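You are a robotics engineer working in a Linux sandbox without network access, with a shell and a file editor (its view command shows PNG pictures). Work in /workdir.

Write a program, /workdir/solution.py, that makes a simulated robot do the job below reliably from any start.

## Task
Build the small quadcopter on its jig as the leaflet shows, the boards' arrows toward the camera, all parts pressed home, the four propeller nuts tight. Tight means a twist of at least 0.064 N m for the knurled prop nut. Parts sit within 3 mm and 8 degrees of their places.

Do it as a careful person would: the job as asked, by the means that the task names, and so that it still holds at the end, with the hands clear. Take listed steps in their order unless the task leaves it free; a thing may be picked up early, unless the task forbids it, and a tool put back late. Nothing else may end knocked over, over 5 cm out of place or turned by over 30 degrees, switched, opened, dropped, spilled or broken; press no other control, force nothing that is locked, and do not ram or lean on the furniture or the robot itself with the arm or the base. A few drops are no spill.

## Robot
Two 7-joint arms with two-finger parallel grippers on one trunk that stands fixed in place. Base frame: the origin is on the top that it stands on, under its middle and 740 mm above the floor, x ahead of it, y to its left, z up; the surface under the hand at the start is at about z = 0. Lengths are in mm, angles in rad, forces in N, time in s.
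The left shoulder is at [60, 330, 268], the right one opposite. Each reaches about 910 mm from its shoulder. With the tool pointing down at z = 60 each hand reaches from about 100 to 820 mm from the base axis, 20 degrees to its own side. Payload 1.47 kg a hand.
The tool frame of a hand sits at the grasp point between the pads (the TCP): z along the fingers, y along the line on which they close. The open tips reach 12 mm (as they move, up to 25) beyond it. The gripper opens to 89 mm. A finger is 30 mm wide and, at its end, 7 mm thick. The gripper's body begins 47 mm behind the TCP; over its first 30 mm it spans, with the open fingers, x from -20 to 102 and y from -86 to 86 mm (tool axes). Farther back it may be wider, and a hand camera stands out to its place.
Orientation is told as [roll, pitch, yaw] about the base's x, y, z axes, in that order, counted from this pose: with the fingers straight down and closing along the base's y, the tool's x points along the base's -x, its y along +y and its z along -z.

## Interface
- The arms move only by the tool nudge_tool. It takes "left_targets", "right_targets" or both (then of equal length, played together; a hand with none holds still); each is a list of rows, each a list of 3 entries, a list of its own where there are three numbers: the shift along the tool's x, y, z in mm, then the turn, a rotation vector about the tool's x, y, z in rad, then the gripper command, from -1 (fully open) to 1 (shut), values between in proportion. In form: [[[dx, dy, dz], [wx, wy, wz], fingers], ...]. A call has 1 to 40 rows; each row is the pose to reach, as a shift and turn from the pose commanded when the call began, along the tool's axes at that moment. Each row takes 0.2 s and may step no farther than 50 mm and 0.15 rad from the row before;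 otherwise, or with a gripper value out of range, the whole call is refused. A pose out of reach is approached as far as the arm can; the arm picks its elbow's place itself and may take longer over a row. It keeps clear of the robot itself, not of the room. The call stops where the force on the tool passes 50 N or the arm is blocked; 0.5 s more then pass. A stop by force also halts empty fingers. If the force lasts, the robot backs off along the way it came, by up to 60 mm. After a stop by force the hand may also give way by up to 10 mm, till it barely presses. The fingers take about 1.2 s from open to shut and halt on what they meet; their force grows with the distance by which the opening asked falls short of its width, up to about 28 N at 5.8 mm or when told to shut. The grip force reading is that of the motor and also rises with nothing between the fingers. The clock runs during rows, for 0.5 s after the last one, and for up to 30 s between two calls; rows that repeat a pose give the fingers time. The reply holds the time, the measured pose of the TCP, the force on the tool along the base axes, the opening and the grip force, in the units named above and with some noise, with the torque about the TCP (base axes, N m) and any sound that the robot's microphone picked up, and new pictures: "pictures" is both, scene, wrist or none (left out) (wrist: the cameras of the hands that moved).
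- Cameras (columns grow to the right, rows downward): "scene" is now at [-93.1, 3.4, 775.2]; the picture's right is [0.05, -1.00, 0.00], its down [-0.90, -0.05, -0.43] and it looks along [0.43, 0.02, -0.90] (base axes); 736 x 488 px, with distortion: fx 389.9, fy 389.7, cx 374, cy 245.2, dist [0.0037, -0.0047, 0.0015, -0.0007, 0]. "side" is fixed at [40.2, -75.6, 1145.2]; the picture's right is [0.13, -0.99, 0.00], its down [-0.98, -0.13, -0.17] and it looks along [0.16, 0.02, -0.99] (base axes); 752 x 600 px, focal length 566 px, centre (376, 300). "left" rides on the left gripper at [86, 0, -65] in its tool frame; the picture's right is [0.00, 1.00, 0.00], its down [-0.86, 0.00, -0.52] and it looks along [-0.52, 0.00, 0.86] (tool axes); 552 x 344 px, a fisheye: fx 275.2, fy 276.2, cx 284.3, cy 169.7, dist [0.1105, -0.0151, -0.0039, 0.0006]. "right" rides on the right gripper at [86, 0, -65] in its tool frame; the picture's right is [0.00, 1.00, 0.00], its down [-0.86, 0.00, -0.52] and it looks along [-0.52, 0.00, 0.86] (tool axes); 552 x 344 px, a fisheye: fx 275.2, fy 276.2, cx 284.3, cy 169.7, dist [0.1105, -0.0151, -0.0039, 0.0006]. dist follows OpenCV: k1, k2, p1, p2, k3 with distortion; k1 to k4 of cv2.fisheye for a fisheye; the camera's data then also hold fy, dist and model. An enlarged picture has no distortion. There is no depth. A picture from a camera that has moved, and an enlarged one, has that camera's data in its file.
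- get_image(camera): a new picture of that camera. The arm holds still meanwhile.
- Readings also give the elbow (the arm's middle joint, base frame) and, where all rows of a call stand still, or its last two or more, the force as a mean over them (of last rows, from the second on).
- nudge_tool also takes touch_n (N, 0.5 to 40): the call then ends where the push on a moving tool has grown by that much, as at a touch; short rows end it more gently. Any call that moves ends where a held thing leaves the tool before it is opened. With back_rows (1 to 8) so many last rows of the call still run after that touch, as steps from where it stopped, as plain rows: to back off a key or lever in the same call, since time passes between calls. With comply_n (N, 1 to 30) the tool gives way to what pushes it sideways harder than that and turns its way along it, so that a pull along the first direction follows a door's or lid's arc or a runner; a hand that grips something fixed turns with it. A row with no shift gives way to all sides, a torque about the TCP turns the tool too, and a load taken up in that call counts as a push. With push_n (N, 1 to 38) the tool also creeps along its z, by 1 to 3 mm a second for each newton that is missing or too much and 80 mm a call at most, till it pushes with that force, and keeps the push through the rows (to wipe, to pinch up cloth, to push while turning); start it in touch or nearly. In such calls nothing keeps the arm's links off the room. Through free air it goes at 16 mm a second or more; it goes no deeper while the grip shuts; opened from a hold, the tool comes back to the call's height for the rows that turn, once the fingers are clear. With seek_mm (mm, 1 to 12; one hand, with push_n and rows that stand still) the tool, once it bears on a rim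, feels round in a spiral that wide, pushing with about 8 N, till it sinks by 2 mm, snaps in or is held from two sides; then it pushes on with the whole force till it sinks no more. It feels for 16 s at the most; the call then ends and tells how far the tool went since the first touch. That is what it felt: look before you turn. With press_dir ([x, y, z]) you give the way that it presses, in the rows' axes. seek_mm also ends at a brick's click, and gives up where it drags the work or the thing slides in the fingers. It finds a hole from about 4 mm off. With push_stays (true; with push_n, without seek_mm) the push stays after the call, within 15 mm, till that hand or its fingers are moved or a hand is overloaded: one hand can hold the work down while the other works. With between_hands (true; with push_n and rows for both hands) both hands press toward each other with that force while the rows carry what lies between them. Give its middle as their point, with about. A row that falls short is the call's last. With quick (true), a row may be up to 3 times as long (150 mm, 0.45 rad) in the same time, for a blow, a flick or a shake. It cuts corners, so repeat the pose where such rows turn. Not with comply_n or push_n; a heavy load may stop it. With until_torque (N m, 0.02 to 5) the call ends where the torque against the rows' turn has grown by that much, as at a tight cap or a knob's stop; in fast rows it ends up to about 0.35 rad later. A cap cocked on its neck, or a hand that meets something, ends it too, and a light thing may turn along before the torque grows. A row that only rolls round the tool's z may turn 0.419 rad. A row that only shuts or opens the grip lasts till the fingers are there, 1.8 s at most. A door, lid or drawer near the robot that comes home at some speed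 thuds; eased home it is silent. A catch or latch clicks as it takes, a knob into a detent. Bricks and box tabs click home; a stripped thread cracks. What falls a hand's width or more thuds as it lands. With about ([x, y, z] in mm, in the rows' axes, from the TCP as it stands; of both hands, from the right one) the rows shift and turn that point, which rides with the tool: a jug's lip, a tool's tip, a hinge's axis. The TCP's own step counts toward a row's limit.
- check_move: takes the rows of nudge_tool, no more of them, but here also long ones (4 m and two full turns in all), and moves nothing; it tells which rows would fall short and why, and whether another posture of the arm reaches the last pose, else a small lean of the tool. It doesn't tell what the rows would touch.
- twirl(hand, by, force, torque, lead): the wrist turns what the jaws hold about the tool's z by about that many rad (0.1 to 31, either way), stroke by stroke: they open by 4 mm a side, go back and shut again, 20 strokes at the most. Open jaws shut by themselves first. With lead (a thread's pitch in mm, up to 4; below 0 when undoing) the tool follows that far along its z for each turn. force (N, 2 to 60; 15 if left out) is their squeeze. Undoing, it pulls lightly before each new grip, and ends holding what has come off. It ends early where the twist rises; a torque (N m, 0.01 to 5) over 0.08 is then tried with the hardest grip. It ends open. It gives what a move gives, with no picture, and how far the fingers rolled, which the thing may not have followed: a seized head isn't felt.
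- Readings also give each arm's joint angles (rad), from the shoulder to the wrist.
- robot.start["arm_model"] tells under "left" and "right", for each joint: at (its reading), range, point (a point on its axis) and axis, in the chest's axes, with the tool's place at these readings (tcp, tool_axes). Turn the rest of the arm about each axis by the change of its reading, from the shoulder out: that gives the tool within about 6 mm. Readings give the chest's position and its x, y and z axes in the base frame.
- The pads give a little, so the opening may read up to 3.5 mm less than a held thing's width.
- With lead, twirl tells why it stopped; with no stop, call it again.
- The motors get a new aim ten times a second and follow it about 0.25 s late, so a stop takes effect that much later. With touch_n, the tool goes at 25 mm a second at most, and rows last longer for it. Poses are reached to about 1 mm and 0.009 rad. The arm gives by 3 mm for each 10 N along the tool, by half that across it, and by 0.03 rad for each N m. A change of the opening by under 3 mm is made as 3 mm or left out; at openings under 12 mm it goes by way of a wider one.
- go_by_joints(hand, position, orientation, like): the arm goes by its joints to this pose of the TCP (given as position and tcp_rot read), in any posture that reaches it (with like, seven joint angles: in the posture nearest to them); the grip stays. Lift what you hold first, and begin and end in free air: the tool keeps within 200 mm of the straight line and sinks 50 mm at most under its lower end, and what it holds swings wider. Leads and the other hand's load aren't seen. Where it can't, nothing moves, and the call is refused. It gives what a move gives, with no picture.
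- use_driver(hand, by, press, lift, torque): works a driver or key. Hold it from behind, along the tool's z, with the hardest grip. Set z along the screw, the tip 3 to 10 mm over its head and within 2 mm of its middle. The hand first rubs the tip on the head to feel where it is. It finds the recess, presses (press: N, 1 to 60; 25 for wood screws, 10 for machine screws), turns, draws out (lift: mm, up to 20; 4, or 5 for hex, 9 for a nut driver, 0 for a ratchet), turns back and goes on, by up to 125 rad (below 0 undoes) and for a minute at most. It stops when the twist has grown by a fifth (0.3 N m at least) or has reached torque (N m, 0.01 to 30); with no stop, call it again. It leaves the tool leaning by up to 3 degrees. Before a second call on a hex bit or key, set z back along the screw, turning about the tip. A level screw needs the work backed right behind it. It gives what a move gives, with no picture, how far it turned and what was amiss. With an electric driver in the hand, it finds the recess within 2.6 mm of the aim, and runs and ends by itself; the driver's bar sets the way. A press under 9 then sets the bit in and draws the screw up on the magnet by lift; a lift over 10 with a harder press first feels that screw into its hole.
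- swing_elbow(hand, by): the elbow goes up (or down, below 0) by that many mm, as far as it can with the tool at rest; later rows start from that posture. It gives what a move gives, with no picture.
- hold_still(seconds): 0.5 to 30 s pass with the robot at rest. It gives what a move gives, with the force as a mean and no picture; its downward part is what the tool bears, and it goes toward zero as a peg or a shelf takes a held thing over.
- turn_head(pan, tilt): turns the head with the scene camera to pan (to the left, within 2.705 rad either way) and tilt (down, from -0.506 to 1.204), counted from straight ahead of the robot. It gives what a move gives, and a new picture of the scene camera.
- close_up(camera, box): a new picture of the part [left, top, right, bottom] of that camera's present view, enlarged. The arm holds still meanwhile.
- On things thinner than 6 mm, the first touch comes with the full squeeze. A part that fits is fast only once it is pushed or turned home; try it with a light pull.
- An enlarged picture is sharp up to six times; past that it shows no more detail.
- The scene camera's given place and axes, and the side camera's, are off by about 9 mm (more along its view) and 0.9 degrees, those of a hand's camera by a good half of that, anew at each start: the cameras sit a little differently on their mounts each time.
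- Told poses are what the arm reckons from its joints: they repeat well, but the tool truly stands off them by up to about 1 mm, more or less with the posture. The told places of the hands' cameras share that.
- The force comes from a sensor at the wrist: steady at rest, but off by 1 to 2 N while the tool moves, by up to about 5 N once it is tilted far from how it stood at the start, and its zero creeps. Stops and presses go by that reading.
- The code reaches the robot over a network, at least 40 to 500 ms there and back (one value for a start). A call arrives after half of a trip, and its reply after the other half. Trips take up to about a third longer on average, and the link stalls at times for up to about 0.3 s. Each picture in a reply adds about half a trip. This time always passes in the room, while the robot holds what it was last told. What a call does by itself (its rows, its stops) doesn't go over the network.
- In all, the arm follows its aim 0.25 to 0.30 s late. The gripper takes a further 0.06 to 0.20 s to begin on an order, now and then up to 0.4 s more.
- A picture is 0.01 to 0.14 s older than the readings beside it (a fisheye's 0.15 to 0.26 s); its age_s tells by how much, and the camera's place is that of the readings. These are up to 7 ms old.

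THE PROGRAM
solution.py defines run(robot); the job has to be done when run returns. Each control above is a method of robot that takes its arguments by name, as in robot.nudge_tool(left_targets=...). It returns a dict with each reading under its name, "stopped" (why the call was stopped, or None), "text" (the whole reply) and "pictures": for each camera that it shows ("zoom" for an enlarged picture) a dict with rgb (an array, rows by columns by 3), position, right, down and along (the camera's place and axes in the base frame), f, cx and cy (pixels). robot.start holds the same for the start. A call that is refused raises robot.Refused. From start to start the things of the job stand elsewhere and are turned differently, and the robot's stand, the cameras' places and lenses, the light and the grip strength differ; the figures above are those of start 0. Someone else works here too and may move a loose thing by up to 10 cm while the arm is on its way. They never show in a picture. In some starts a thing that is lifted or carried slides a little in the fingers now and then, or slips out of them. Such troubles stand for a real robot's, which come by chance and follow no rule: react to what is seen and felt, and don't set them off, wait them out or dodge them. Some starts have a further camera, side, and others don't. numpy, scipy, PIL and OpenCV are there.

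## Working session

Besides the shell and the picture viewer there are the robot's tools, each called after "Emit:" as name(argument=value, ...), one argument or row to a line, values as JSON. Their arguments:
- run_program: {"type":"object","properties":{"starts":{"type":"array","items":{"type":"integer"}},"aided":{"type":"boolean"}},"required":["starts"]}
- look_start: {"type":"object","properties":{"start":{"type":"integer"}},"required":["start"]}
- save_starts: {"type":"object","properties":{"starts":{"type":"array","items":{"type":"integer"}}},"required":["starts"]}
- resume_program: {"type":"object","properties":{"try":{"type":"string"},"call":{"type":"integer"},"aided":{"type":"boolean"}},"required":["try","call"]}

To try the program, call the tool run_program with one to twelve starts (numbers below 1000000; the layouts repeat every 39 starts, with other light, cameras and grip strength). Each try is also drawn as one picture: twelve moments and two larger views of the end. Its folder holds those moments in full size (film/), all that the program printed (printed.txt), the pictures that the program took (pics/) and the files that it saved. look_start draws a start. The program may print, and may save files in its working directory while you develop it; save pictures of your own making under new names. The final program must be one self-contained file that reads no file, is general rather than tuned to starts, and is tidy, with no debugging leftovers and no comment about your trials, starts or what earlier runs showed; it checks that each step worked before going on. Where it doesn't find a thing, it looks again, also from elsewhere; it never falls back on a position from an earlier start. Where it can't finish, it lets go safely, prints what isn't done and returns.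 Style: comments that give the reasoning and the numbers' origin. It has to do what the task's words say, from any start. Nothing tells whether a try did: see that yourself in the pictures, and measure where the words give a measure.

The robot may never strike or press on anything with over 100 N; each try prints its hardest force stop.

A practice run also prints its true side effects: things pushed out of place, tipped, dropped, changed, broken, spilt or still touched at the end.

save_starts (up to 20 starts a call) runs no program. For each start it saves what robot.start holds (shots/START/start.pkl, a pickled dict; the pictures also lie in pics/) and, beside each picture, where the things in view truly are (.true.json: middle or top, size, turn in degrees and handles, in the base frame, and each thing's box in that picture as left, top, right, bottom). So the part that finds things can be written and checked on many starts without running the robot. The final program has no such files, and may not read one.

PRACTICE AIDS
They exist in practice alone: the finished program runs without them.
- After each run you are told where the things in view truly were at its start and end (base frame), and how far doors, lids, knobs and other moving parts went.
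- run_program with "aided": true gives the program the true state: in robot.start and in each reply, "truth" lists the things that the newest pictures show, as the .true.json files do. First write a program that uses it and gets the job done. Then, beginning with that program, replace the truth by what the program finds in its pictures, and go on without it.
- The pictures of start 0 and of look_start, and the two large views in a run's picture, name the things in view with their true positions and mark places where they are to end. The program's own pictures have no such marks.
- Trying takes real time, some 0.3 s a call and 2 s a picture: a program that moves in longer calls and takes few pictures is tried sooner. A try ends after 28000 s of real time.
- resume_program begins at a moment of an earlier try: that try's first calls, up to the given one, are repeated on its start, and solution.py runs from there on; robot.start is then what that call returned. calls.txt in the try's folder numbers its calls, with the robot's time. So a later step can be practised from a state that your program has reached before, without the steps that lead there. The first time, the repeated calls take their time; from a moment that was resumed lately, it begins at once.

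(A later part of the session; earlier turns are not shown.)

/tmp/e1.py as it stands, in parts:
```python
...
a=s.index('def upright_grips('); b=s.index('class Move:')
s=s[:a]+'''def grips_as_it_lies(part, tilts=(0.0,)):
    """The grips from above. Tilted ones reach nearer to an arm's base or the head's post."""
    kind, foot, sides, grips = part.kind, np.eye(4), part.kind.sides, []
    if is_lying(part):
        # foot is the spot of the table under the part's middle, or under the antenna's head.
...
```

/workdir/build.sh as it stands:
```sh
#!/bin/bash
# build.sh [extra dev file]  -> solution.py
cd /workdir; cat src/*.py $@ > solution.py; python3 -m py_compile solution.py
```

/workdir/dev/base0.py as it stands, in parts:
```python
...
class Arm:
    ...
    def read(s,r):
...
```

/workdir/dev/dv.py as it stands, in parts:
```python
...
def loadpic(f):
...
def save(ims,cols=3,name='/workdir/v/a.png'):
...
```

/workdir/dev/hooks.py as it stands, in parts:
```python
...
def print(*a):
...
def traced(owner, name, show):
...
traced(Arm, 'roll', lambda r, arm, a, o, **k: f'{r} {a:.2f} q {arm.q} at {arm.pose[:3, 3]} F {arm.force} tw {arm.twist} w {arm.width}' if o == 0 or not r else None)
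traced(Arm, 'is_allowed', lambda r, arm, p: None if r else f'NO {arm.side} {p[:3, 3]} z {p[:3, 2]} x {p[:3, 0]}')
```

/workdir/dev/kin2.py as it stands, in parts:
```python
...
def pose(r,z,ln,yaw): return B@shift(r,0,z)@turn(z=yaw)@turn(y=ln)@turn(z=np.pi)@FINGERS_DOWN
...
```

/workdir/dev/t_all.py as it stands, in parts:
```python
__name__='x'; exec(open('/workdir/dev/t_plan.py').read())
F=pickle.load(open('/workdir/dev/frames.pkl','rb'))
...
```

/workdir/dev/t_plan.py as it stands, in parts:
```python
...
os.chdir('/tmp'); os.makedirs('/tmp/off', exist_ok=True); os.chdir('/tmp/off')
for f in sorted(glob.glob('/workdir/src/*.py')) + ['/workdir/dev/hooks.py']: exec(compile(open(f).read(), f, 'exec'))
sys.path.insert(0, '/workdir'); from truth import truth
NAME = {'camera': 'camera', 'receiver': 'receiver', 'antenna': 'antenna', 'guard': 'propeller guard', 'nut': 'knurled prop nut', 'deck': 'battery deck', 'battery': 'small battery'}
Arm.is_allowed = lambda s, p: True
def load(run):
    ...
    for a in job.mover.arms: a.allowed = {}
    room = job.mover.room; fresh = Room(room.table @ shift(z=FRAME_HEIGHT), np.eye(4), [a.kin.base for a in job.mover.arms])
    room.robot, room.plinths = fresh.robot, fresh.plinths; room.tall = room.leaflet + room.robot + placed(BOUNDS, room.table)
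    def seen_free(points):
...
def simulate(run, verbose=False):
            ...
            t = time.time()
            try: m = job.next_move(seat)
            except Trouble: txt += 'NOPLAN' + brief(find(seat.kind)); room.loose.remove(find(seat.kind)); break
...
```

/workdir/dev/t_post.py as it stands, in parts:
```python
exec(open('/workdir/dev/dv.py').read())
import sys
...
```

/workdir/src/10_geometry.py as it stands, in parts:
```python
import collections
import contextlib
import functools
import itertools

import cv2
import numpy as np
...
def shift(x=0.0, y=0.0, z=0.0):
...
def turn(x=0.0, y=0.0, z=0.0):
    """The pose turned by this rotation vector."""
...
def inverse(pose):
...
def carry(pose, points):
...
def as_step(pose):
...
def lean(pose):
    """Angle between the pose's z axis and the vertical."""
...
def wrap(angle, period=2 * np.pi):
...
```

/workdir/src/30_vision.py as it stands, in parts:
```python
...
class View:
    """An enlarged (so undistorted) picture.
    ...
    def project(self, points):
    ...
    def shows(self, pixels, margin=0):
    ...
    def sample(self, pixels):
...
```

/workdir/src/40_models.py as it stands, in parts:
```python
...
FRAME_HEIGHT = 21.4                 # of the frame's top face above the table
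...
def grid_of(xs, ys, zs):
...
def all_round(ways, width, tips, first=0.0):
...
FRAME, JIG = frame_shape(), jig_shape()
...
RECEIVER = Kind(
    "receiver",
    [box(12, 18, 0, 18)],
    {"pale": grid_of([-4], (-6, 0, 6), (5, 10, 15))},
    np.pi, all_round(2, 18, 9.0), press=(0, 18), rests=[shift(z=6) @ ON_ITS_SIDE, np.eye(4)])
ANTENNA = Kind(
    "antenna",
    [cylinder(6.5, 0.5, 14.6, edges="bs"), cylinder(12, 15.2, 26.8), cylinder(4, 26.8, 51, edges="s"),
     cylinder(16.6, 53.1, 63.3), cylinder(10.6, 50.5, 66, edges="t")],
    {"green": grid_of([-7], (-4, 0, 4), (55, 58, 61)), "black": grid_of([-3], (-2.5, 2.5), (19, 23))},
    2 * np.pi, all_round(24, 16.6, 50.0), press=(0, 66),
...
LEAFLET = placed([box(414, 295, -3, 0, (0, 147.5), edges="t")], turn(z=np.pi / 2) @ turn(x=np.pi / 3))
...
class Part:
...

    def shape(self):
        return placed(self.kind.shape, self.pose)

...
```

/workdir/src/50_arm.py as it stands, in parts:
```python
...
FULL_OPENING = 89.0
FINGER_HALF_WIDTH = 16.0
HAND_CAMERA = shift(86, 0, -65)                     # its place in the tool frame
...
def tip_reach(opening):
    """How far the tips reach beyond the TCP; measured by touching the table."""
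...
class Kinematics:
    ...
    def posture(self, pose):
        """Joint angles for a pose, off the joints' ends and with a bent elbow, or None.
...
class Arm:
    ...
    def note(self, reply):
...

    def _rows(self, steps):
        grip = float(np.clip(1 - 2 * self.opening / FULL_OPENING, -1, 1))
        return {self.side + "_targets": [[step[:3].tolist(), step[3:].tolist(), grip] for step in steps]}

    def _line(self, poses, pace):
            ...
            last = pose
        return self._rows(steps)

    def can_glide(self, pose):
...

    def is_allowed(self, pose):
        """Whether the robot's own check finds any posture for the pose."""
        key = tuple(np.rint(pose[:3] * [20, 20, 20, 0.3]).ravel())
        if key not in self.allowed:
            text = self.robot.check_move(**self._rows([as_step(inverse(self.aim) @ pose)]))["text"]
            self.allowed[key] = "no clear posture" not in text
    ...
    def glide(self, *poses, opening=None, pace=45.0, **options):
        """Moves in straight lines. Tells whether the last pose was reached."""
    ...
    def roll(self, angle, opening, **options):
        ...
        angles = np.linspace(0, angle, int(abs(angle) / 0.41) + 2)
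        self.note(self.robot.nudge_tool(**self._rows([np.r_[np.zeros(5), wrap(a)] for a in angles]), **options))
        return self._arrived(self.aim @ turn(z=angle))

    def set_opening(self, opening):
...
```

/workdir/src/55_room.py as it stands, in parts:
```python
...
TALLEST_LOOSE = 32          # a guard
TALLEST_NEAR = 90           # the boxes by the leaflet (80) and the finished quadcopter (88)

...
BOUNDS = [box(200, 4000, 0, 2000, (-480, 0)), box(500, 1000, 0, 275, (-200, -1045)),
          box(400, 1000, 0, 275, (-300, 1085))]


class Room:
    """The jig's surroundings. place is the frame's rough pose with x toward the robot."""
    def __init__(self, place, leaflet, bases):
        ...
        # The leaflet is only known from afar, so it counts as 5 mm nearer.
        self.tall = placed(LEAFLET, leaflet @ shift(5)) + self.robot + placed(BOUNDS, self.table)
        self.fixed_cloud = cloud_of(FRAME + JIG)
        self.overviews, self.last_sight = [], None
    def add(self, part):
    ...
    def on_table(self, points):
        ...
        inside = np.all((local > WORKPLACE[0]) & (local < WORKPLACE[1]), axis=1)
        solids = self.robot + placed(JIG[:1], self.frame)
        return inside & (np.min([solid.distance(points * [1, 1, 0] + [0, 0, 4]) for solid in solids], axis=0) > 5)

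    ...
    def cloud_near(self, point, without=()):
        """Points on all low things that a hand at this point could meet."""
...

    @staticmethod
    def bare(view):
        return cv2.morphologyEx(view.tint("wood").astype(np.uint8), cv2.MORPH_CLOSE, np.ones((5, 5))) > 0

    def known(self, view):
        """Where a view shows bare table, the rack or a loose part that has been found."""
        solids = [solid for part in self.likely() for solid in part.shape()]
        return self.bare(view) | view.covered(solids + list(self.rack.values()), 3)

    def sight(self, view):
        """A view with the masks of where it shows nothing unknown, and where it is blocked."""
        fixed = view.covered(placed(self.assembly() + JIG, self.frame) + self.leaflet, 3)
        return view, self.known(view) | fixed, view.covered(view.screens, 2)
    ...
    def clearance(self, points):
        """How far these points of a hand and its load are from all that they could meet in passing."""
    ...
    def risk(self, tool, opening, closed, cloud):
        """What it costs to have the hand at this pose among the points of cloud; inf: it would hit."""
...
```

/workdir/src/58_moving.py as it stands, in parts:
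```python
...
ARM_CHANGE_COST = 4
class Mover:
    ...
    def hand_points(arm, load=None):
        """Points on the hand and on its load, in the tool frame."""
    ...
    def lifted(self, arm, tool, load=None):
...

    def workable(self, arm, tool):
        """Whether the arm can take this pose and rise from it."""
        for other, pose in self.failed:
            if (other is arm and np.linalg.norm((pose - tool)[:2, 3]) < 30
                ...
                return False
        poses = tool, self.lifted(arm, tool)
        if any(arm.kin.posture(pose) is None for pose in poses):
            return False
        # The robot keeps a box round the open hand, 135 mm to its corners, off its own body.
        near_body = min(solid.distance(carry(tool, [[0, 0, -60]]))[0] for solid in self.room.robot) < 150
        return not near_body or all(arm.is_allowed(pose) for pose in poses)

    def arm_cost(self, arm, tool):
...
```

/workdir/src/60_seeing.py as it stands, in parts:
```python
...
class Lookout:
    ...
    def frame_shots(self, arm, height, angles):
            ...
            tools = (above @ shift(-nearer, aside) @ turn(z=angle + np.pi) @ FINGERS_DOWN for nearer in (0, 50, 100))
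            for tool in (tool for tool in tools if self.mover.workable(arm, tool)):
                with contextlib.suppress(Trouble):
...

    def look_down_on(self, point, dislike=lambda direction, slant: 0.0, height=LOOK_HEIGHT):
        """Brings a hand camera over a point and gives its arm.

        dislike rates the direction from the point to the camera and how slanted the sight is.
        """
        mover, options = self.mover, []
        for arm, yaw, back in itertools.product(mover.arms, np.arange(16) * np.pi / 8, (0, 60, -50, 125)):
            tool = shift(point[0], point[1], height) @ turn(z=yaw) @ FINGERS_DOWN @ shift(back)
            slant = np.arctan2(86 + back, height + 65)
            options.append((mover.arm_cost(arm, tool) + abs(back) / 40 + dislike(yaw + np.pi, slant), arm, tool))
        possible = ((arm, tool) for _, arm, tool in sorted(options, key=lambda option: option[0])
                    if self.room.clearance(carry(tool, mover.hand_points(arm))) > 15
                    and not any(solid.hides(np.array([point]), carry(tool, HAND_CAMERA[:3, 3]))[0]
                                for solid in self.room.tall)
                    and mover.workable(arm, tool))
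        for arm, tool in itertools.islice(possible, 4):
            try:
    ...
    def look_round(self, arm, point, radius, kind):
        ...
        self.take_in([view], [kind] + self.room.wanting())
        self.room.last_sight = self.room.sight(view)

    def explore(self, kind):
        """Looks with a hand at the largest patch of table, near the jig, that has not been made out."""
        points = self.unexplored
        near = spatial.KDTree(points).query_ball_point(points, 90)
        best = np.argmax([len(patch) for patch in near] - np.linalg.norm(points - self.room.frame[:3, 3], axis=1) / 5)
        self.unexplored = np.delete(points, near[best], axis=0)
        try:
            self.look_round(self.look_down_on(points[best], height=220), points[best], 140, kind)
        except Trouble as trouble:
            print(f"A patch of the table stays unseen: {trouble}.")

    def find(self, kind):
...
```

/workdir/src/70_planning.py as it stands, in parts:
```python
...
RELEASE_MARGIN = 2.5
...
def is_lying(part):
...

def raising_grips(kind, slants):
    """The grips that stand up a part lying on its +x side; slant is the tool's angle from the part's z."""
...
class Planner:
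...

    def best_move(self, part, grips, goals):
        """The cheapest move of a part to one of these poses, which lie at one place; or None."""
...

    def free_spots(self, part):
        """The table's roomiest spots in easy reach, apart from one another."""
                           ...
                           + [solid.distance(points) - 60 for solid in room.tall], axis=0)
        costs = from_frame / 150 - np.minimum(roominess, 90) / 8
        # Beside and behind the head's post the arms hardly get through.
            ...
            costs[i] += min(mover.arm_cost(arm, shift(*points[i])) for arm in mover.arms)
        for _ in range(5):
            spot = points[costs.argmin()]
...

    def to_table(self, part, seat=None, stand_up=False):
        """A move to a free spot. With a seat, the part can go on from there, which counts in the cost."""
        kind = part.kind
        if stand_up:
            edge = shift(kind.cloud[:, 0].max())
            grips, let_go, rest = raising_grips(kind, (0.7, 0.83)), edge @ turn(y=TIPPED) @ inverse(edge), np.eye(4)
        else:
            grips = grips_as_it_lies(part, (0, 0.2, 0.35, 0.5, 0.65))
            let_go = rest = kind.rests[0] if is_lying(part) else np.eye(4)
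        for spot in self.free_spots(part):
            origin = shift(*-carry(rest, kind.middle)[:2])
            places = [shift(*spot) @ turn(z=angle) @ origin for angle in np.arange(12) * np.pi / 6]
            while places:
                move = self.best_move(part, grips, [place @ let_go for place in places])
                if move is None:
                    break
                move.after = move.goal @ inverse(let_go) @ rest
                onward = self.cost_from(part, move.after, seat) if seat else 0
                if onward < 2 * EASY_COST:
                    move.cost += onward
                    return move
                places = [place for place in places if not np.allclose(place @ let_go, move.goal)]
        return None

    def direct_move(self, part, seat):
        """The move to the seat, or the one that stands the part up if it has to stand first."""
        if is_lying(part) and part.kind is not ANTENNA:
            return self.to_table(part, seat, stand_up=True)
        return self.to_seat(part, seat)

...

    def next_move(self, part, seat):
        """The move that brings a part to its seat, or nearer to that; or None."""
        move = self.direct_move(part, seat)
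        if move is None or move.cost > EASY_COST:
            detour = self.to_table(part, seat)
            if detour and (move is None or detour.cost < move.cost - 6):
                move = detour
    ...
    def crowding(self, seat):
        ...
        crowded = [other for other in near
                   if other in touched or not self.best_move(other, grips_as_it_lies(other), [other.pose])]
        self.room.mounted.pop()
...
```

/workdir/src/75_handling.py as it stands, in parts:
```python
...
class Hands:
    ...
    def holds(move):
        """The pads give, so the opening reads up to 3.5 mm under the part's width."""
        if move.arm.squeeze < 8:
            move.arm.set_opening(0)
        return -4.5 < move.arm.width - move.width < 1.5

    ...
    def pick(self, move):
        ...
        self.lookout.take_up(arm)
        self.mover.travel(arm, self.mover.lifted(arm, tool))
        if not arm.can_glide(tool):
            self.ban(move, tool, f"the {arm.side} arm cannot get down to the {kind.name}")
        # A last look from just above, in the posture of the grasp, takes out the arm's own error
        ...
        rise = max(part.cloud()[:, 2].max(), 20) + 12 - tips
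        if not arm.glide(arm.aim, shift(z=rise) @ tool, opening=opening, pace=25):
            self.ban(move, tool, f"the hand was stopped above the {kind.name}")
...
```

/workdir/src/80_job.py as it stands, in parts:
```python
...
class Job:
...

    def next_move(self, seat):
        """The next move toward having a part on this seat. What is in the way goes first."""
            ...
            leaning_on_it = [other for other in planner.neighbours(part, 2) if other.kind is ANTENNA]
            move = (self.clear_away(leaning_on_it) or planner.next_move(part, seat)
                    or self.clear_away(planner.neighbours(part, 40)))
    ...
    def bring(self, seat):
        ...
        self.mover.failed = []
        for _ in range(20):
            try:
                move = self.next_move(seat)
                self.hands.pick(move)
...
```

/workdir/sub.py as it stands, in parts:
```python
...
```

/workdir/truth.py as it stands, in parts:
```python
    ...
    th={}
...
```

View /workdir/v/a.png

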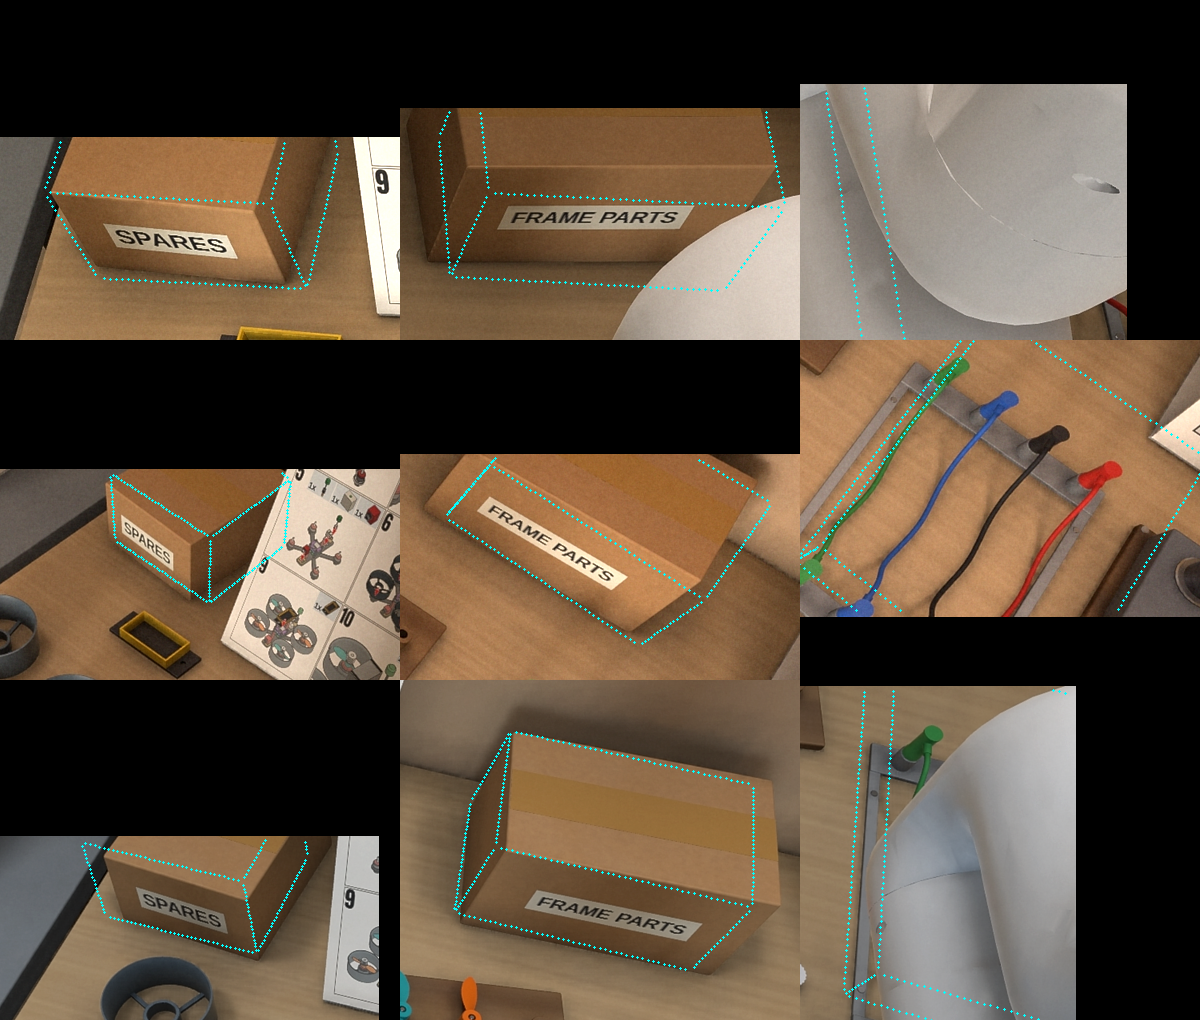

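```bash
cd /workdir; cp -r src /tmp/src_bak_1610; cat > /tmp/e.py <<'E'
import sys; sys.path.insert(0,'/workdir')
from sub import sub
sub('10_geometry.py',("import contextlib\nimport functools\n","import contextlib\nimport copy\nimport functools\nimport heapq\n"))
sub('55_room.py',
("""TALLEST_NEAR = 90           # the boxes by the leaflet (80) and the finished quadcopter (88)""",
 """TALLEST_NEAR = 90           # the boxes by the leaflet and the finished quadcopter"""),
("""          box(400, 1000, 0, 275, (-300, 1085))]
""","""          box(400, 1000, 0, 275, (-300, 1085))]
# The cardboard boxes on either side of the leaflet, to within 15 mm. They look too like the table to be seen.
BOXES = [box(140, 132, 0, 80, (-296, -343)), box(120, 190, 0, 90, (-312, 410))]
"""),
("""        self.tall = placed(LEAFLET, leaflet @ shift(5)) + self.robot + placed(BOUNDS, self.table)
""","""        self.tall = placed(LEAFLET, leaflet @ shift(5)) + self.robot + placed(BOUNDS + BOXES, self.table)
        self.footprints = self.plinths + placed(BOXES, self.table) + placed([box(200, 400, 0, 9, (-115, 0))], leaflet)
"""),
("""        solids = self.robot + placed(JIG[:1], self.frame)
""","""        solids = self.footprints + placed(JIG[:1], self.frame)
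"""),
("""    @staticmethod
    def bare(view):""",'''    def hidden(self, points, eye, screens=()):
        """Which points something tall hides from eye."""
        return np.any([solid.hides(points, eye) for solid in [*self.tall, *screens]], axis=0)

    @staticmethod
    def bare(view):'''))
sub('60_seeing.py',
("""    def look_down_on(self, point, dislike=lambda direction, slant: 0.0, height=LOOK_HEIGHT):
        \"\"\"Brings a hand camera over a point and gives its arm.

        dislike rates the direction from the point to the camera and how slanted the sight is.
        \"\"\"
""","""    def look_down_on(self, point, dislike, height=LOOK_HEIGHT):
        \"\"\"Brings a hand camera over a point and gives its arm. dislike rates a place of the camera.\"\"\"
"""),
("""            slant = np.arctan2(86 + back, height + 65)
            options.append((mover.arm_cost(arm, tool) + abs(back) / 40 + dislike(yaw + np.pi, slant), arm, tool))
""","""            eye = (tool @ HAND_CAMERA)[:3, 3]
            if not self.room.hidden(np.array([point]), eye)[0]:
                options.append((mover.arm_cost(arm, tool) + abs(back) / 40 + dislike(eye), arm, tool))
"""),
("""                    if self.room.clearance(carry(tool, mover.hand_points(arm))) > 15
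                    and not any(solid.hides(np.array([point]), carry(tool, HAND_CAMERA[:3, 3]))[0]
                                for solid in self.room.tall)
                    and mover.workable(arm, tool))
""","""                    if self.room.clearance(carry(tool, mover.hand_points(arm))) > 15
                    and mover.workable(arm, tool, arm.opening))
"""),
("""        self.room.last_sight = self.room.sight(view)
""","""        self.room.last_sight = self.room.sight(view)
        return view
"""),
("""        \"\"\"Looks with a hand at the largest patch of table, near the jig, that has not been made out.\"\"\"
        points = self.unexplored
        near = spatial.KDTree(points).query_ball_point(points, 90)
        best = np.argmax([len(patch) for patch in near] - np.linalg.norm(points - self.room.frame[:3, 3], axis=1) / 5)
        self.unexplored = np.delete(points, near[best], axis=0)
        try:
            self.look_round(self.look_down_on(points[best], height=220), points[best], 140, kind)
        except Trouble as trouble:
            print(f"A patch of the table stays unseen: {trouble}.")
""","""        \"\"\"Looks with a hand at a patch of table that has not been made out; large and near ones first.\"\"\"
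        room, points = self.room, self.unexplored
        sizes = spatial.KDTree(points).query_ball_point(points, 40, return_length=True)
        aim = points[np.argmax(sizes - np.linalg.norm(points - room.frame[:3, 3], axis=1) / 8)]
        apart = np.linalg.norm(points - aim, axis=1)
        done = apart < 110
        try:
            arm = self.look_down_on(aim, lambda eye: 30 * room.hidden(points[done], eye).mean(), height=220)
            view = self.look_round(arm, aim, 160, kind)
            # A part at the edge of what is hidden may show too little of itself.
            blocked = ~view.shows(view.project(points)) | room.hidden(points, view.eye, view.screens)
            done &= (apart < 25) | (spatial.KDTree(points[blocked]).query(points)[0] > 20)
        except Trouble as trouble:
            print(f"A patch of the table stays unseen: {trouble}.")
        self.unexplored = points[~done]
"""),
("""    @staticmethod
    def dislike_for(part, views):
        \"\"\"Another look should come from another side; the receiver's LED shows in a slanted one.\"\"\"
        earlier = [np.arctan2(*(view.eye - part.centre())[1::-1]) for view in views]
        face = np.arctan2(part.pose[1, 1], part.pose[0, 1])

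        def dislike(direction, slant):
            cost = sum(4 * np.cos(direction - other) for other in earlier)
            if part.kind is RECEIVER and lean(part.pose) > 1:
                cost += 4 * abs(np.cos(2 * (direction - face))) + 10 * abs(slant - 0.65)
            return cost
""","""    def dislike_for(self, part, views):
        \"\"\"A look should show the whole part, and another one another side; the receiver's LED shows on a slant.\"\"\"
        centre, cloud = part.centre(), part.cloud()[::20]
        earlier = [np.arctan2(*(view.eye - centre)[1::-1]) for view in views]
        face = np.arctan2(part.pose[1, 1], part.pose[0, 1])

        def dislike(eye):
            x, y, z = eye - centre
            direction, slant = np.arctan2(y, x), np.arctan2(np.hypot(x, y), z)
            cost = 40 * self.room.hidden(cloud, eye).mean() + sum(4 * np.cos(direction - other) for other in earlier)
            if part.kind is RECEIVER and is_lying(part):
                cost += 4 * abs(np.cos(2 * (direction - face))) + 10 * abs(slant - 0.65)
            return cost
"""),
("if self.mover.workable(arm, tool)):","if self.mover.workable(arm, tool, arm.opening)):"))
sub('58_moving.py',
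("""    def workable(self, arm, tool):
        \"\"\"Whether the arm can take this pose and rise from it.\"\"\"
""","""    def workable(self, arm, tool, opening):
        \"\"\"Whether the arm can take this pose, with the fingers that far open, and rise from it.\"\"\"
"""),
("""        poses = tool, self.lifted(arm, tool)
        if any(arm.kin.posture(pose) is None for pose in poses):
            return False
        # The robot keeps a box round the open hand, 135 mm to its corners, off its own body.
        near_body = min(solid.distance(carry(tool, [[0, 0, -60]]))[0] for solid in self.room.robot) < 150
        return not near_body or all(arm.is_allowed(pose) for pose in poses)
""","""        # The robot keeps its fingertips 85 mm off the axes of the arms' bases; near its body it is asked.
        tips = carry(tool, grid_of([0], (-opening / 2 - 3, opening / 2 + 3), [tip_reach(opening)]))
        if min(np.hypot(*(tips - other.kin.base)[:, :2].T).min() for other in self.arms) < 83:
            return False
        poses = tool, self.lifted(arm, tool)
        if any(arm.kin.posture(pose) is None for pose in poses):
            return False
        near_body = min(solid.distance(carry(tool, [[0, 0, -60]]))[0] for solid in self.room.robot) < 120
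        return not near_body or all(arm.is_allowed(pose, opening) for pose in poses)
"""))
sub('50_arm.py',
("""    def _rows(self, steps):
        grip = float(np.clip(1 - 2 * self.opening / FULL_OPENING, -1, 1))
""","""    def _rows(self, steps, opening):
        grip = float(np.clip(1 - 2 * opening / FULL_OPENING, -1, 1))
"""),
("        return self._rows(steps)\n","        return self._rows(steps, self.opening)\n"),
("""    def is_allowed(self, pose):""","""    def is_allowed(self, pose, opening):"""),
("""        key = tuple(np.rint(pose[:3] * [20, 20, 20, 0.3]).ravel())
""","""        key = round(opening), *np.rint(pose[:3] * [20, 20, 20, 0.3]).ravel()
"""),
("""self._rows([as_step(inverse(self.aim) @ pose)]))""","""self._rows([as_step(inverse(self.aim) @ pose)], opening))"""),
("""        self.note(self.robot.nudge_tool(**self._rows([np.r_[np.zeros(5), wrap(a)] for a in angles]), **options))
""","""        rows = self._rows([np.r_[np.zeros(5), wrap(a)] for a in angles], opening)
        self.note(self.robot.nudge_tool(**rows, **options))
"""))
E
python /tmp/e.py; grep -n "is_lying" src/*.py
```

```text
src/60_seeing.py:233:            if part.kind is RECEIVER and is_lying(part):
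src/70_planning.py:23:def is_lying(part):
src/70_planning.py:30:    if is_lying(part):
src/70_planning.py:108:        grips = raising_grips(part.kind, (0.55, 0.68)) if is_lying(part) else grips_as_it_lies(part)
src/70_planning.py:142:            let_go = rest = kind.rests[0] if is_lying(part) else np.eye(4)
src/70_planning.py:160:        if is_lying(part) and part.kind is not ANTENNA:
```

```bash
cd /workdir; cat > /tmp/e.py <<'E'
import sys,re; sys.path.insert(0,'/workdir')
from sub import sub
p='/workdir/src/70_planning.py'; s=open(p).read()
def between(a,b,new):
    global s
    i=s.index(a); j=s.index(b,i) if b else len(s); s=s[:i]+new+s[j:]
between('def is_lying(part):','def raising_grips','''def sides_as_it_lies(part):
    """The level pose on the table under where the part is taken, and its sides (see Kind) about that."""
    kind = part.kind
    if not part.is_lying():
        return np.eye(4), kind.sides
    foot = shift(kind.cloud[:, 0].max(), 0, ANTENNA_HEAD if kind is ANTENNA else kind.middle[2]) @ turn(y=-np.pi / 2)
    return foot, all_round(2 if kind is ANTENNA else 4, kind.sides[0][1], 0.9)


def upright_grips(part):
    """The grips from straight above. The receiver sits so near a standoff that some take it off centre."""
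    foot, sides = sides_as_it_lies(part)
    return [Grip(0.2 * abs(aside) + (width - sides[0][1]) / 15,
                 foot @ turn(z=angle) @ finger_pose(width, FINGER_HALF_WIDTH + aside, tips, 0), width)
            for angle, width, tips in sides for aside in ((0, -2.5, 2.5) if part.kind is RECEIVER else (0,))]


def fetching_grips(part):
    """All grips that serve to fetch a part from an awkward place, as by an arm's base or the head's post.

    They may be tilted, off centre, or askew, so that the part turns as the pads close on it.
    """
    foot, sides = sides_as_it_lies(part)
    ways = [((width - sides[0][1]) / 15, foot @ turn(z=angle), width, tips) for angle, width, tips in sides]
    for angle in np.arange(24) * np.pi / 12:
        x, y, _ = carry(inverse(foot @ turn(z=angle)), part.kind.cloud).T
        y = y[np.abs(x) < FINGER_HALF_WIDTH + 2]
        if np.ptp(y) < 1.5 * sides[0][1] and all(abs(wrap(angle - side[0])) > 0.1 for side in sides):
            ways.append((8, foot @ turn(z=angle) @ shift(y=(y.min() + y.max()) / 2), np.ceil(np.ptp(y)), 1.2))
    # A tilted finger is centred on the part 5 mm above its low corner.
    return upright_grips(part) + [
        Grip(cost + 12 * tilt + 0.8 * aside,
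             middle @ finger_pose(width, 5 / np.tan(2 * tilt) + aside, tips, tilt) @ turn(z=flip), width)
        for (cost, middle, width, tips), tilt, aside, flip
        in itertools.product(ways, (0.2, 0.35, 0.5, 0.65, 0.85), (0, 6), (0, np.pi))]


''')
between('    def best_move(self, part, grips, goals):','    def free_spots','''    def picks(self, part, grips):
        """(cost, arm, grip, margin) for each way to take a part, the cheapest first.

        Weighing the risk takes time, so it waits till a way comes up. The result can be copied.
        """
        mover, room, pose = self.mover, self.room, part.pose
        cloud = room.cloud_near(part.centre(), [part])
        ways = list(itertools.product(grips, MARGINS, mover.arms))
        queue = sorted((grip.cost + dearer + mover.arm_cost(arm, pose @ grip.pose), False, i)
                       for i, (grip, (_, dearer), arm) in enumerate(ways))

        def in_order():
            while queue and queue[0][0] < np.inf:
                cost, weighed, i = heapq.heappop(queue)
                grip, (margin, _), arm = ways[i]
                tool, opening = pose @ grip.pose, grip.width + 2 * margin
                if not weighed:
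                    heapq.heappush(queue, (cost + room.risk(tool, opening, grip.width, cloud), True, i))
                elif mover.workable(arm, tool, opening):
                    yield cost, arm, grip, margin
        return itertools.tee(in_order(), 1)[0]

    def best_move(self, part, picks, goals):
        """The cheapest move of a part to one of these poses, which lie at one place; or None."""
        mover, room, known, best, rivals = self.mover, self.room, {}, None, 0
        cloud = room.cloud_near(carry(goals[0], part.kind.middle), [part])

        def setting_cost(arm, grip, goal):
            tool = goal @ grip.pose
            key = grip.width, *np.rint(tool[:3] * [20, 20, 20, 1]).ravel()
            if key not in known:
                known[key] = room.risk(tool, grip.width + 2 * RELEASE_MARGIN, grip.width, cloud)
            return known[key] + mover.arm_cost(arm, tool) - ARM_CHANGE_COST * (arm is not mover.active)

        for cost, arm, grip, margin in itertools.islice(copy.copy(picks), 60):
            if best and (cost > best.cost or rivals > 5):
                break
            rivals += best is not None
            for more, goal in sorted(((setting_cost(arm, grip, goal), goal) for goal in goals), key=lambda e: e[0]):
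                if cost + more >= (best.cost if best else np.inf):
                    break
                if mover.workable(arm, goal @ grip.pose, grip.width + 2 * RELEASE_MARGIN):
                    best = Move(cost + more, arm, part, grip, margin, goal)
        return best

    def to_seat(self, part, seat):
        """The move onto a seat. The antenna is taken on a slant, so that the hand can raise it."""
        grips = raising_grips(part.kind, (0.55, 0.68)) if part.is_lying() else upright_grips(part)
        move = self.best_move(part, self.picks(part, grips), [self.room.frame @ pose for pose in seat.poses])
        if move:
            move.seat, move.on_frame = seat, inverse(self.room.frame) @ move.goal
        return move

''')
between('    def to_table(self','    def direct_move','''    def to_table(self, part, seat=None, stand_up=False):
        """A move to a free spot. With a seat, the part can go on from there, which counts in the cost."""
        kind = part.kind
        if stand_up:
            edge = shift(kind.cloud[:, 0].max())
            grips, let_go, rest = raising_grips(kind, (0.7, 0.83)), edge @ turn(y=TIPPED) @ inverse(edge), np.eye(4)
        else:
            grips, let_go = fetching_grips(part), kind.rests[0] if part.is_lying() else np.eye(4)
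            rest = let_go
        picks, origin, best = self.picks(part, grips), shift(*-carry(rest, kind.middle)[:2]), None
        if next(copy.copy(picks), None) is None:
            return None
        spots = [[shift(*spot) @ turn(z=angle) @ origin @ let_go for angle in np.arange(12) * np.pi / 6]
                 for spot in self.free_spots(part)]
        # The spots take turns, each time with the part turned another way.
        for count, goals in enumerate(spots * 12):
            move = self.best_move(part, picks, goals) if goals else None
            goals[:] = [goal for goal in goals if move and goal is not move.goal]
            if move:
                move.after = move.goal @ inverse(let_go) @ rest
                onward = self.cost_from(part, move.after, seat) if seat else 0
                move.cost += onward
                if move.cost < (best.cost if best else np.inf):
                    best = move
                if onward < EASY_COST or (best and count > 8):
                    break
        return best

''')
s=s.replace('is_lying(part)','part.is_lying()')
s=s.replace("not self.best_move(other, grips_as_it_lies(other), [other.pose])]","not any(self.picks(other, upright_grips(other)))]")
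s=s.replace('''    def next_move(self, part, seat):
        """The move that brings a part to its seat, or nearer to that; or None."""
''','''    def next_move(self, part, seat, attempt):
        """The move that brings a part to its seat, or nearer to that; or None.

        A detour has to gain more with each attempt, lest the part wander from spot to spot.
        """
''').replace("detour.cost < move.cost - 6)","detour.cost < move.cost - 6 - 4 * attempt)")
s=s.replace("costs = from_frame / 150 - np.minimum(roominess, 90) / 8","costs = from_frame / 100 - np.minimum(roominess, part.kind.radius + 45) / 8")
open(p,'w').write(s)
sub('60_seeing.py',("is_lying(part)","part.is_lying()"))
sub('40_models.py',("    def shape(self):\n        return placed(self.kind.shape","    def is_lying(self):\n        return lean(self.pose) > 0.3\n\n    def shape(self):\n        return placed(self.kind.shape"))
sub('80_job.py',("def next_move(self, seat):","def next_move(self, seat, attempt):"),("planner.next_move(part, seat)","planner.next_move(part, seat, attempt)"),
 ("for _ in range(20):","for attempt in range(20):"),("self.next_move(seat)","self.next_move(seat, attempt)"))
sub('75_handling.py',
('''        """The pads give, so the opening reads up to 3.5 mm under the part's width."""''','''        """The pads give, so the opening reads up to 3.5 mm under the part's width. One taken askew may turn."""'''),
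("        return -4.5 < move.arm.width - move.width < 1.5","        return move.kind.sides[0][1] - 4.5 < move.arm.width < move.width + 1.5"),
("""        self.mover.travel(arm, self.mover.lifted(arm, tool))
        if not arm.can_glide(tool):""","""        self.mover.travel(arm, self.mover.lifted(arm, tool))
        arm.set_opening(opening)
        if not arm.can_glide(tool):"""),
("arm.glide(arm.aim, shift(z=rise) @ tool, opening=opening, pace=25)","arm.glide(shift(z=rise) @ tool, pace=25)"))
E
python /tmp/e.py
sed -i 's/Arm.is_allowed = lambda s, p: True/Arm.is_allowed = lambda s, p, o: True/; s/for _ in range(5):/for attempt in range(5):/; s/job.next_move(seat)/job.next_move(seat, attempt)/' dev/t_plan.py
python - <<'E'
p='/workdir/dev/t_plan.py'; s=open(p).read()
s=s.replace("""fresh = Room(room.table @ shift(z=FRAME_HEIGHT), np.eye(4), [a.kin.base for a in job.mover.arms])
    room.robot, room.plinths = fresh.robot, fresh.plinths; room.tall = room.leaflet + room.robot + placed(BOUNDS, room.table)""",
"""fresh = Room(room.table @ shift(z=FRAME_HEIGHT), room.leaflet[0].pose @ inverse(LEAFLET[0].pose), [a.kin.base for a in job.mover.arms])
    room.robot, room.plinths, room.tall, room.footprints = fresh.robot, fresh.plinths, fresh.tall, fresh.footprints""")
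open(p,'w').write(s)
p='/workdir/dev/hooks.py'; s=open(p).read()
s=s.replace("traced(Arm, 'is_allowed', lambda r, arm, p: None if r else f'NO {arm.side} {p[:3, 3]} z {p[:3, 2]} x {p[:3, 0]}')","_nos = set()\ntraced(Arm, 'is_allowed', lambda r, arm, p, o: None if r or len(arm.allowed) in _nos or _nos.add(len(arm.allowed)) else f'NO {arm.side} {o} {p[:3, 3]} z {p[:3, 2]} x {p[:3, 0]}')")
open(p,'w').write(s)
E
export OMP_NUM_THREADS=1 OPENBLAS_NUM_THREADS=1; (time python dev/t_all.py 12 14 36 22 17 28 2 19 | grep .) > /tmp/o1 2>&1 & (time python dev/t_all.py 0 3 7 8 23 26 29 33 34 35 38| grep .) > /tmp/o2 2>&1; wait; cat /tmp/o1 /tmp/o2
```

```text
12 
spee:r25[-6,-211]t0.4>spee:r7 flig:r35[23,-415]t0.5>flig:r7 ante:r4[198,-187]t0.1>ante:r2 nut:r18[144,-399]t0.5>nut:r2 nut:r21[156,-348]t0.5>nut:r2
14 
flig:l18[87,-30]t0.5>flig:l7 teal:l1[443,-24]t0.0>teal:l1[454,25]t0.0>oran:l2[432,-73]t0.0>NOPLANante[509,-22,7]100 nut:l10[203,255]t0.2>nut:l2
36 
spee:l26[185,306]t0.4>spee:l7 ante:l6[260,-46]t0.4>flig:l7 vide:l14[154,199]t0.2>vide:l6 rece:l35[70,9]t0.6>rece:l6>rece:l5 oran:l1[425,119]t0.0>-
22 
spee:l18 rece:l9>rece:l8>rece:l6 nut:r25[102,-245]t0.5>nut:r3
17 
vide:l23[145,263]t0.5>vide:l7 deck:l6[610,504]t0.0>deck:l2
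28 
flig:l29[119,-244]t0.4>flig:l6 rece:l13>rece:l9>rece:l5 came:l20 ante:l21[158,-240]t0.6>ante:l2 guar:l11[216,361]t0.2>guar:l3 deck:l8[561,249]t0.2>deck:l2
2 
ante:r34[151,-259]t0.3>ante:l7 guar:l11[206,401]t0.2>guar:l3 nut:r11[168,-222]t0.2>nut:r3
19 
came:r18[146,-250]t0.4>came:r4 ante:l20 nut:r18[15,-207]t0.4>nut:r2

real	1m32.433s
user	1m30.407s
sys	0m0.901s
0 
spee:r21[58,-86]t0.4>spee:r6 flig:r25[64,-219]t0.5>flig:r7 rece:l8>rece:l6>rece:l5 ante:r7[417,-432]t0.1>ante:r2 batt:l1[391,-121]t0.0>- deck:l13[573,241]t0.2>deck:l2
3 
came:r11[156,-196]t0.2>came:r3 nut:l12[93,-50]t0.5>nut:l3 nut:l18[-4,-224]t0.4>nut:l3
7 
flig:r18[89,58]t0.5>flig:r9 guar:l14[232,367]t0.2>guar:l3
8 
rece:l12>rece:l6>rece:l5 deck:l10[629,491]t0.2>deck:l2
23 
flig:r14[23,-90]t0.2>flig:r6 came:l10[135,-33]t0.4>came:l3
26 
spee:r26 rece:r6>rece:r5>rece:r5 came:r15[525,-209]t0.2>came:r3 batt:l18
29 
spee:r27[-2,-217]t0.4>spee:r6 flig:r15[191,-251]t0.2>flig:r7 vide:r17[104,31]t0.5>vide:r7 ante:r5[302,-308]t0.1>ante:r3
33 
flig:l19[146,-215]t0.2>flig:l7 vide:l18[94,-38]t0.5>vide:l7 came:r19 nut:l1[385,-13]t0.0>-
34 
flig:l20[45,92]t0.4>flig:l7 vide:l16[99,-27]t0.6>vide:l7 came:l15[227,330]t0.4>came:l3
35 
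vide:l23[90,51]t0.6>vide:l7 rece:l7>rece:l6>rece:l5 deck:l9[626,511]t0.2>deck:l2
38 
vide:l14[63,157]t0.2>vide:l6 rece:l7>rece:l7>rece:l5 guar:l11[223,302]t0.2>guar:l3

real	1m28.458s
user	1m27.102s
sys	0m0.888s
```

```bash
cd /workdir; export OMP_NUM_THREADS=1 OPENBLAS_NUM_THREADS=1; (python dev/t_plan.py 016_start53 016_start51 014_start39 014_start44| grep .) > /tmp/o1 2>&1 & (python dev/t_all.py 1 4 5 6 9 10 11 13 15 16 18 20 21 24 25 27 30 31 32 37| grep .) > /tmp/o2 2>&1; wait; cat /tmp/o1 /tmp/o2 | cut -c1-400
cat > t_tmp.py <<'E'
exec(open('/workdir/dev/dv.py').read())
from truth import truth
ims=[]
for s in range(39):
    T=truth(s); a=next(t for t in T if t['name']=='antenna'); c=np.array(a['centre'],float)
    d=min(np.linalg.norm(c[:2]-t['centre'][:2])-(45 if 'propeller' in t['name'] and 'guard' not in t['name'] else max(t['size'][:2])/2) for t in T if t is not a)
    if d<30 or c[2]>8.5:
        v=View(loadpic(f'/workdir/shots/{s}/pics/000_scene.png'))
        X,Y=np.meshgrid(np.arange(90,-90,-.7),np.arange(90,-90,-.7),indexing='ij')
        im=v.sample(v.project(c+np.stack([X,Y,0*X],-1))); im=np.clip(im*120/im.mean(),0,255).astype(np.uint8).copy()
        cv2.putText(im,f'{s} z{c[2]:.0f}',(5,15),0,.5,(255,255,0)); ims.append(im)
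save(ims,5)
E
python t_tmp.py
```

```text
016_start53 MISSED [('flight control board', [87.0, -30.0, 5.0]), ('propeller guard', [280.0, 496.0, 15.0]), ('propeller guard', [372.0, 626.0, 15.0])] ghosts ['rece[550,21,9]55'] guards 2 nuts 4
    spee:l7 - vide:l7 rece:l9>rece:l5 came:l7 ante:l9[510,-20]t0.1>ante:l2 guar:l3 guar:l3 - - teal:l8 oran:l9 teal:l8 oran:l8 nut:l2 nut:l3 nut:l4 nut:l10[204,256]t0.2>nut:l2 deck:l11 batt:l8 12s
016_start51 MISSED [('knurled prop nut', [144.0, -399.0, 7.0])] ghosts ['rece[61,-506,9]52'] guards 3 nuts 3
    spee:l23[-8,-209]t0.4>spee:l8 flig:r74[21,-415]t0.5>flig:r9 vide:r9 rece:r19>rece:r8>rece:r5 came:r3 ante:r19[197,-187]t0.3>ante:l9 guar:l3 guar:l3 guar:l3 guar:l6 teal:l10 oran:l9 teal:r11 oran:r8 nut:r15[192,-348]t0.4>nut:r2 nut:r18[156,-274]t0.5>nut:r2 nut:r21[154,-348]t0.5>nut:r2 - deck:r9[506,184]t0.0>deck:r2 batt:r10 32s
014_start39 MISSED [] ghosts [] guards 4 nuts 4
    spee:l15[58,-86]t0.4>spee:l7 flig:l27[63,-219]t0.4>flig:l6 vide:l13 rece:l6>rece:l5 came:l4 ante:r19[416,-434]t0.4>ante:r1 guar:r5 guar:r8 guar:l7 batt:l0[391,-122]t0.0>guar:l4 teal:l9 oran:l7 teal:r11 oran:r8 nut:r2 nut:r3 nut:r3 nut:r15[114,-197]t0.4>nut:r4 deck:l18[574,240]t0.2>deck:l5 batt:l4 16s
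014_start44 MISSED [('propeller guard', [219.0, 510.0, 15.0]), ('propeller guard', [373.0, 600.0, 15.0])] ghosts ['rece[556,22,6]53'] guards 2 nuts 4
    ante:l7[332,-108]t0.3>spee:l12 flig:l7 vide:l8 rece:l8>rece:l5 came:l5 ante:l1 guar:l3 guar:l4 - - teal:l8 oran:l8 teal:l8 oran:l8 nut:l5 nut:l2 nut:l2 nut:r15 deck:l14[625,505]t0.2>deck:l2 batt:l4 17s
1 
vide:l17[205,338]t0.4>vide:l7 came:l15[100,65]t0.5>came:l3
4 
spee:l20 flig:l20 rece:l9>rece:l7>rece:l5 ante:l13[295,-159]t0.1>ante:r13 nut:r1[395,-117]t0.0>-
5 
spee:l24[336,-125]t0.2>spee:l7 nut:l9[202,222]t0.2>nut:l2 deck:l9[618,499]t0.2>deck:l2
6 
vide:l19[180,274]t0.4>vide:l7 rece:l12>rece:l5>rece:l5 deck:l9[626,492]t0.2>deck:l2
9 
batt:l1[416,113]t0.0>- deck:l7[632,509]t0.0>deck:l2
10 
batt:l0[415,129]t0.0>-
11 
batt:l11[224,253]t0.2>batt:l4
13 
came:l14[204,253]t0.4>came:l4 deck:l6[618,508]t0.0>deck:l2
15 
ante:l4[305,15]t0.1>spee:l7 vide:l14[195,237]t0.2>vide:l7 rece:l6>rece:l5>rece:l5 guar:l13[201,372]t0.4>guar:l3
16 
rece:l17>rece:l6>rece:l5 guar:l10[166,471]t0.2>guar:l3 deck:l9[628,484]t0.0>deck:l2
18 
rece:r11>rece:l10>rece:l6 came:r22[215,-367]t0.5>came:r5 ante:r4[421,-395]t0.1>ante:r1 guar:l15[214,361]t0.2>guar:l3
20 
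spee:l20[237,378]t0.2>spee:l6 nut:l10[119,176]t0.2>nut:l2
21 
ante:r6[180,-98]t0.1>ante:l5 guar:l9[239,410]t0.2>guar:l3
24 
spee:r19 vide:l25[127,227]t0.4>vide:l6 rece:l9>rece:l6>rece:l5 ante:r49[505,-7]t0.7>ante:r7
25 
ante:l28[392,24]t0.7>ante:l2 guar:l10[212,249]t0.2>guar:l3
27 
ante:l10[146,32]t0.6>vide:l11 rece:l8>rece:l6>rece:l5 ante:l1[497,466]t0.1>ante:l1 guar:l10[219,378]t0.2>guar:l3
30 
flig:r19[204,-277]t0.4>flig:r8 vide:r20[75,-197]t0.4>vide:r7 came:r16[156,-219]t0.4>came:r4 batt:l0[274,201]t0.0>guar:l12[221,361]t0.2>guar:l4 deck:l11[558,314]t0.2>deck:l2
31 
deck:l9[625,481]t0.0>deck:l2
32 
nut:l13[169,232]t0.4>nut:l2
37 
spee:r25 vide:r25 guar:l10[167,467]t0.2>guar:l3
```

View /workdir/v/a.png

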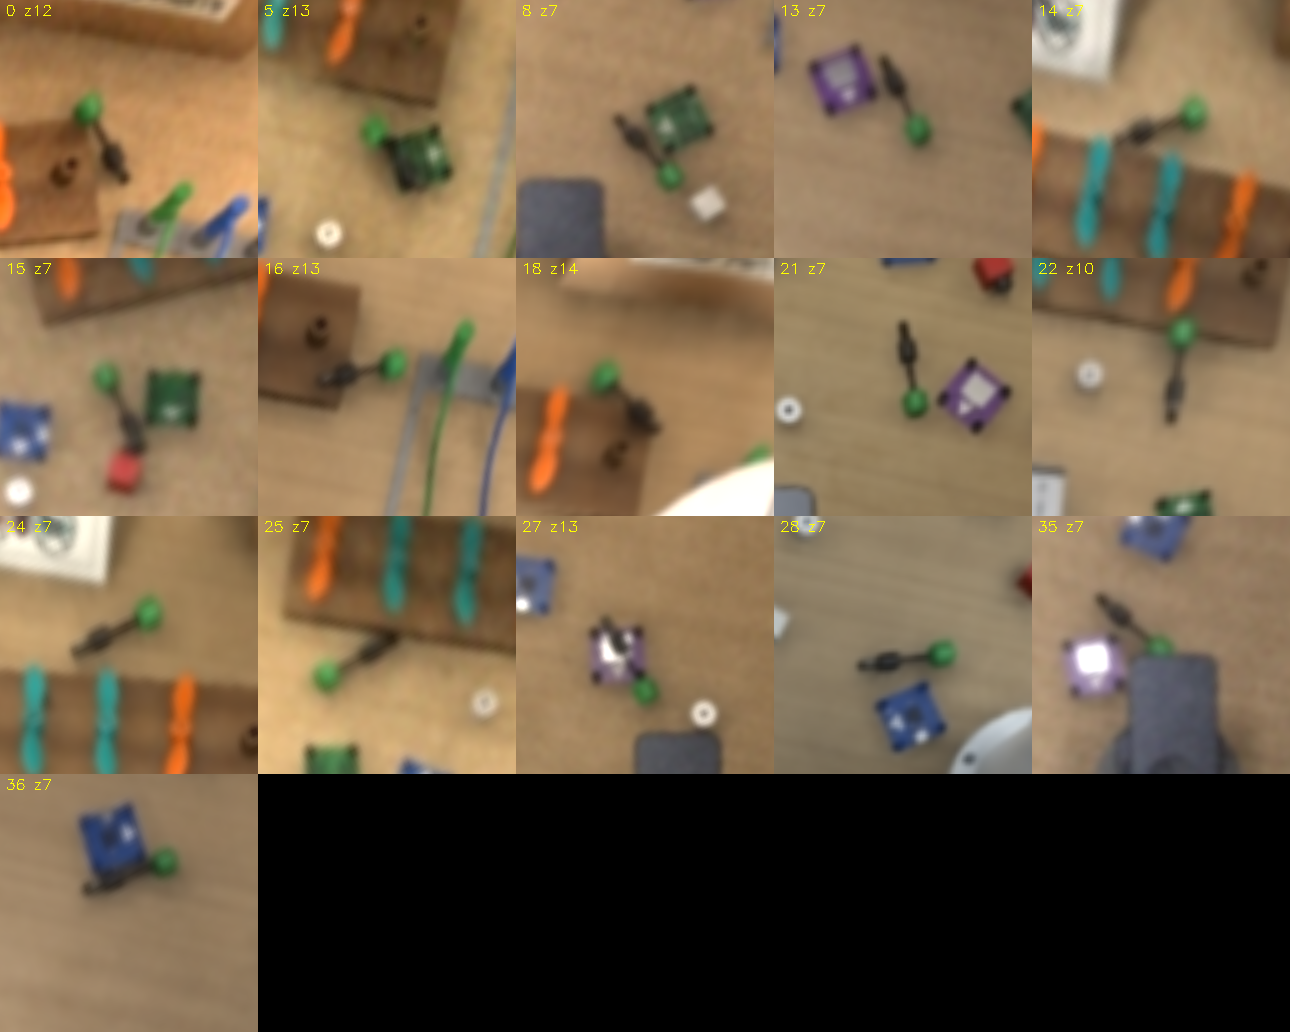

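```bash
cd /workdir
./build.sh dev/hooks.py; python -c "import ast;ast.parse(open('solution.py').read())"
```

```text
(no output)
```

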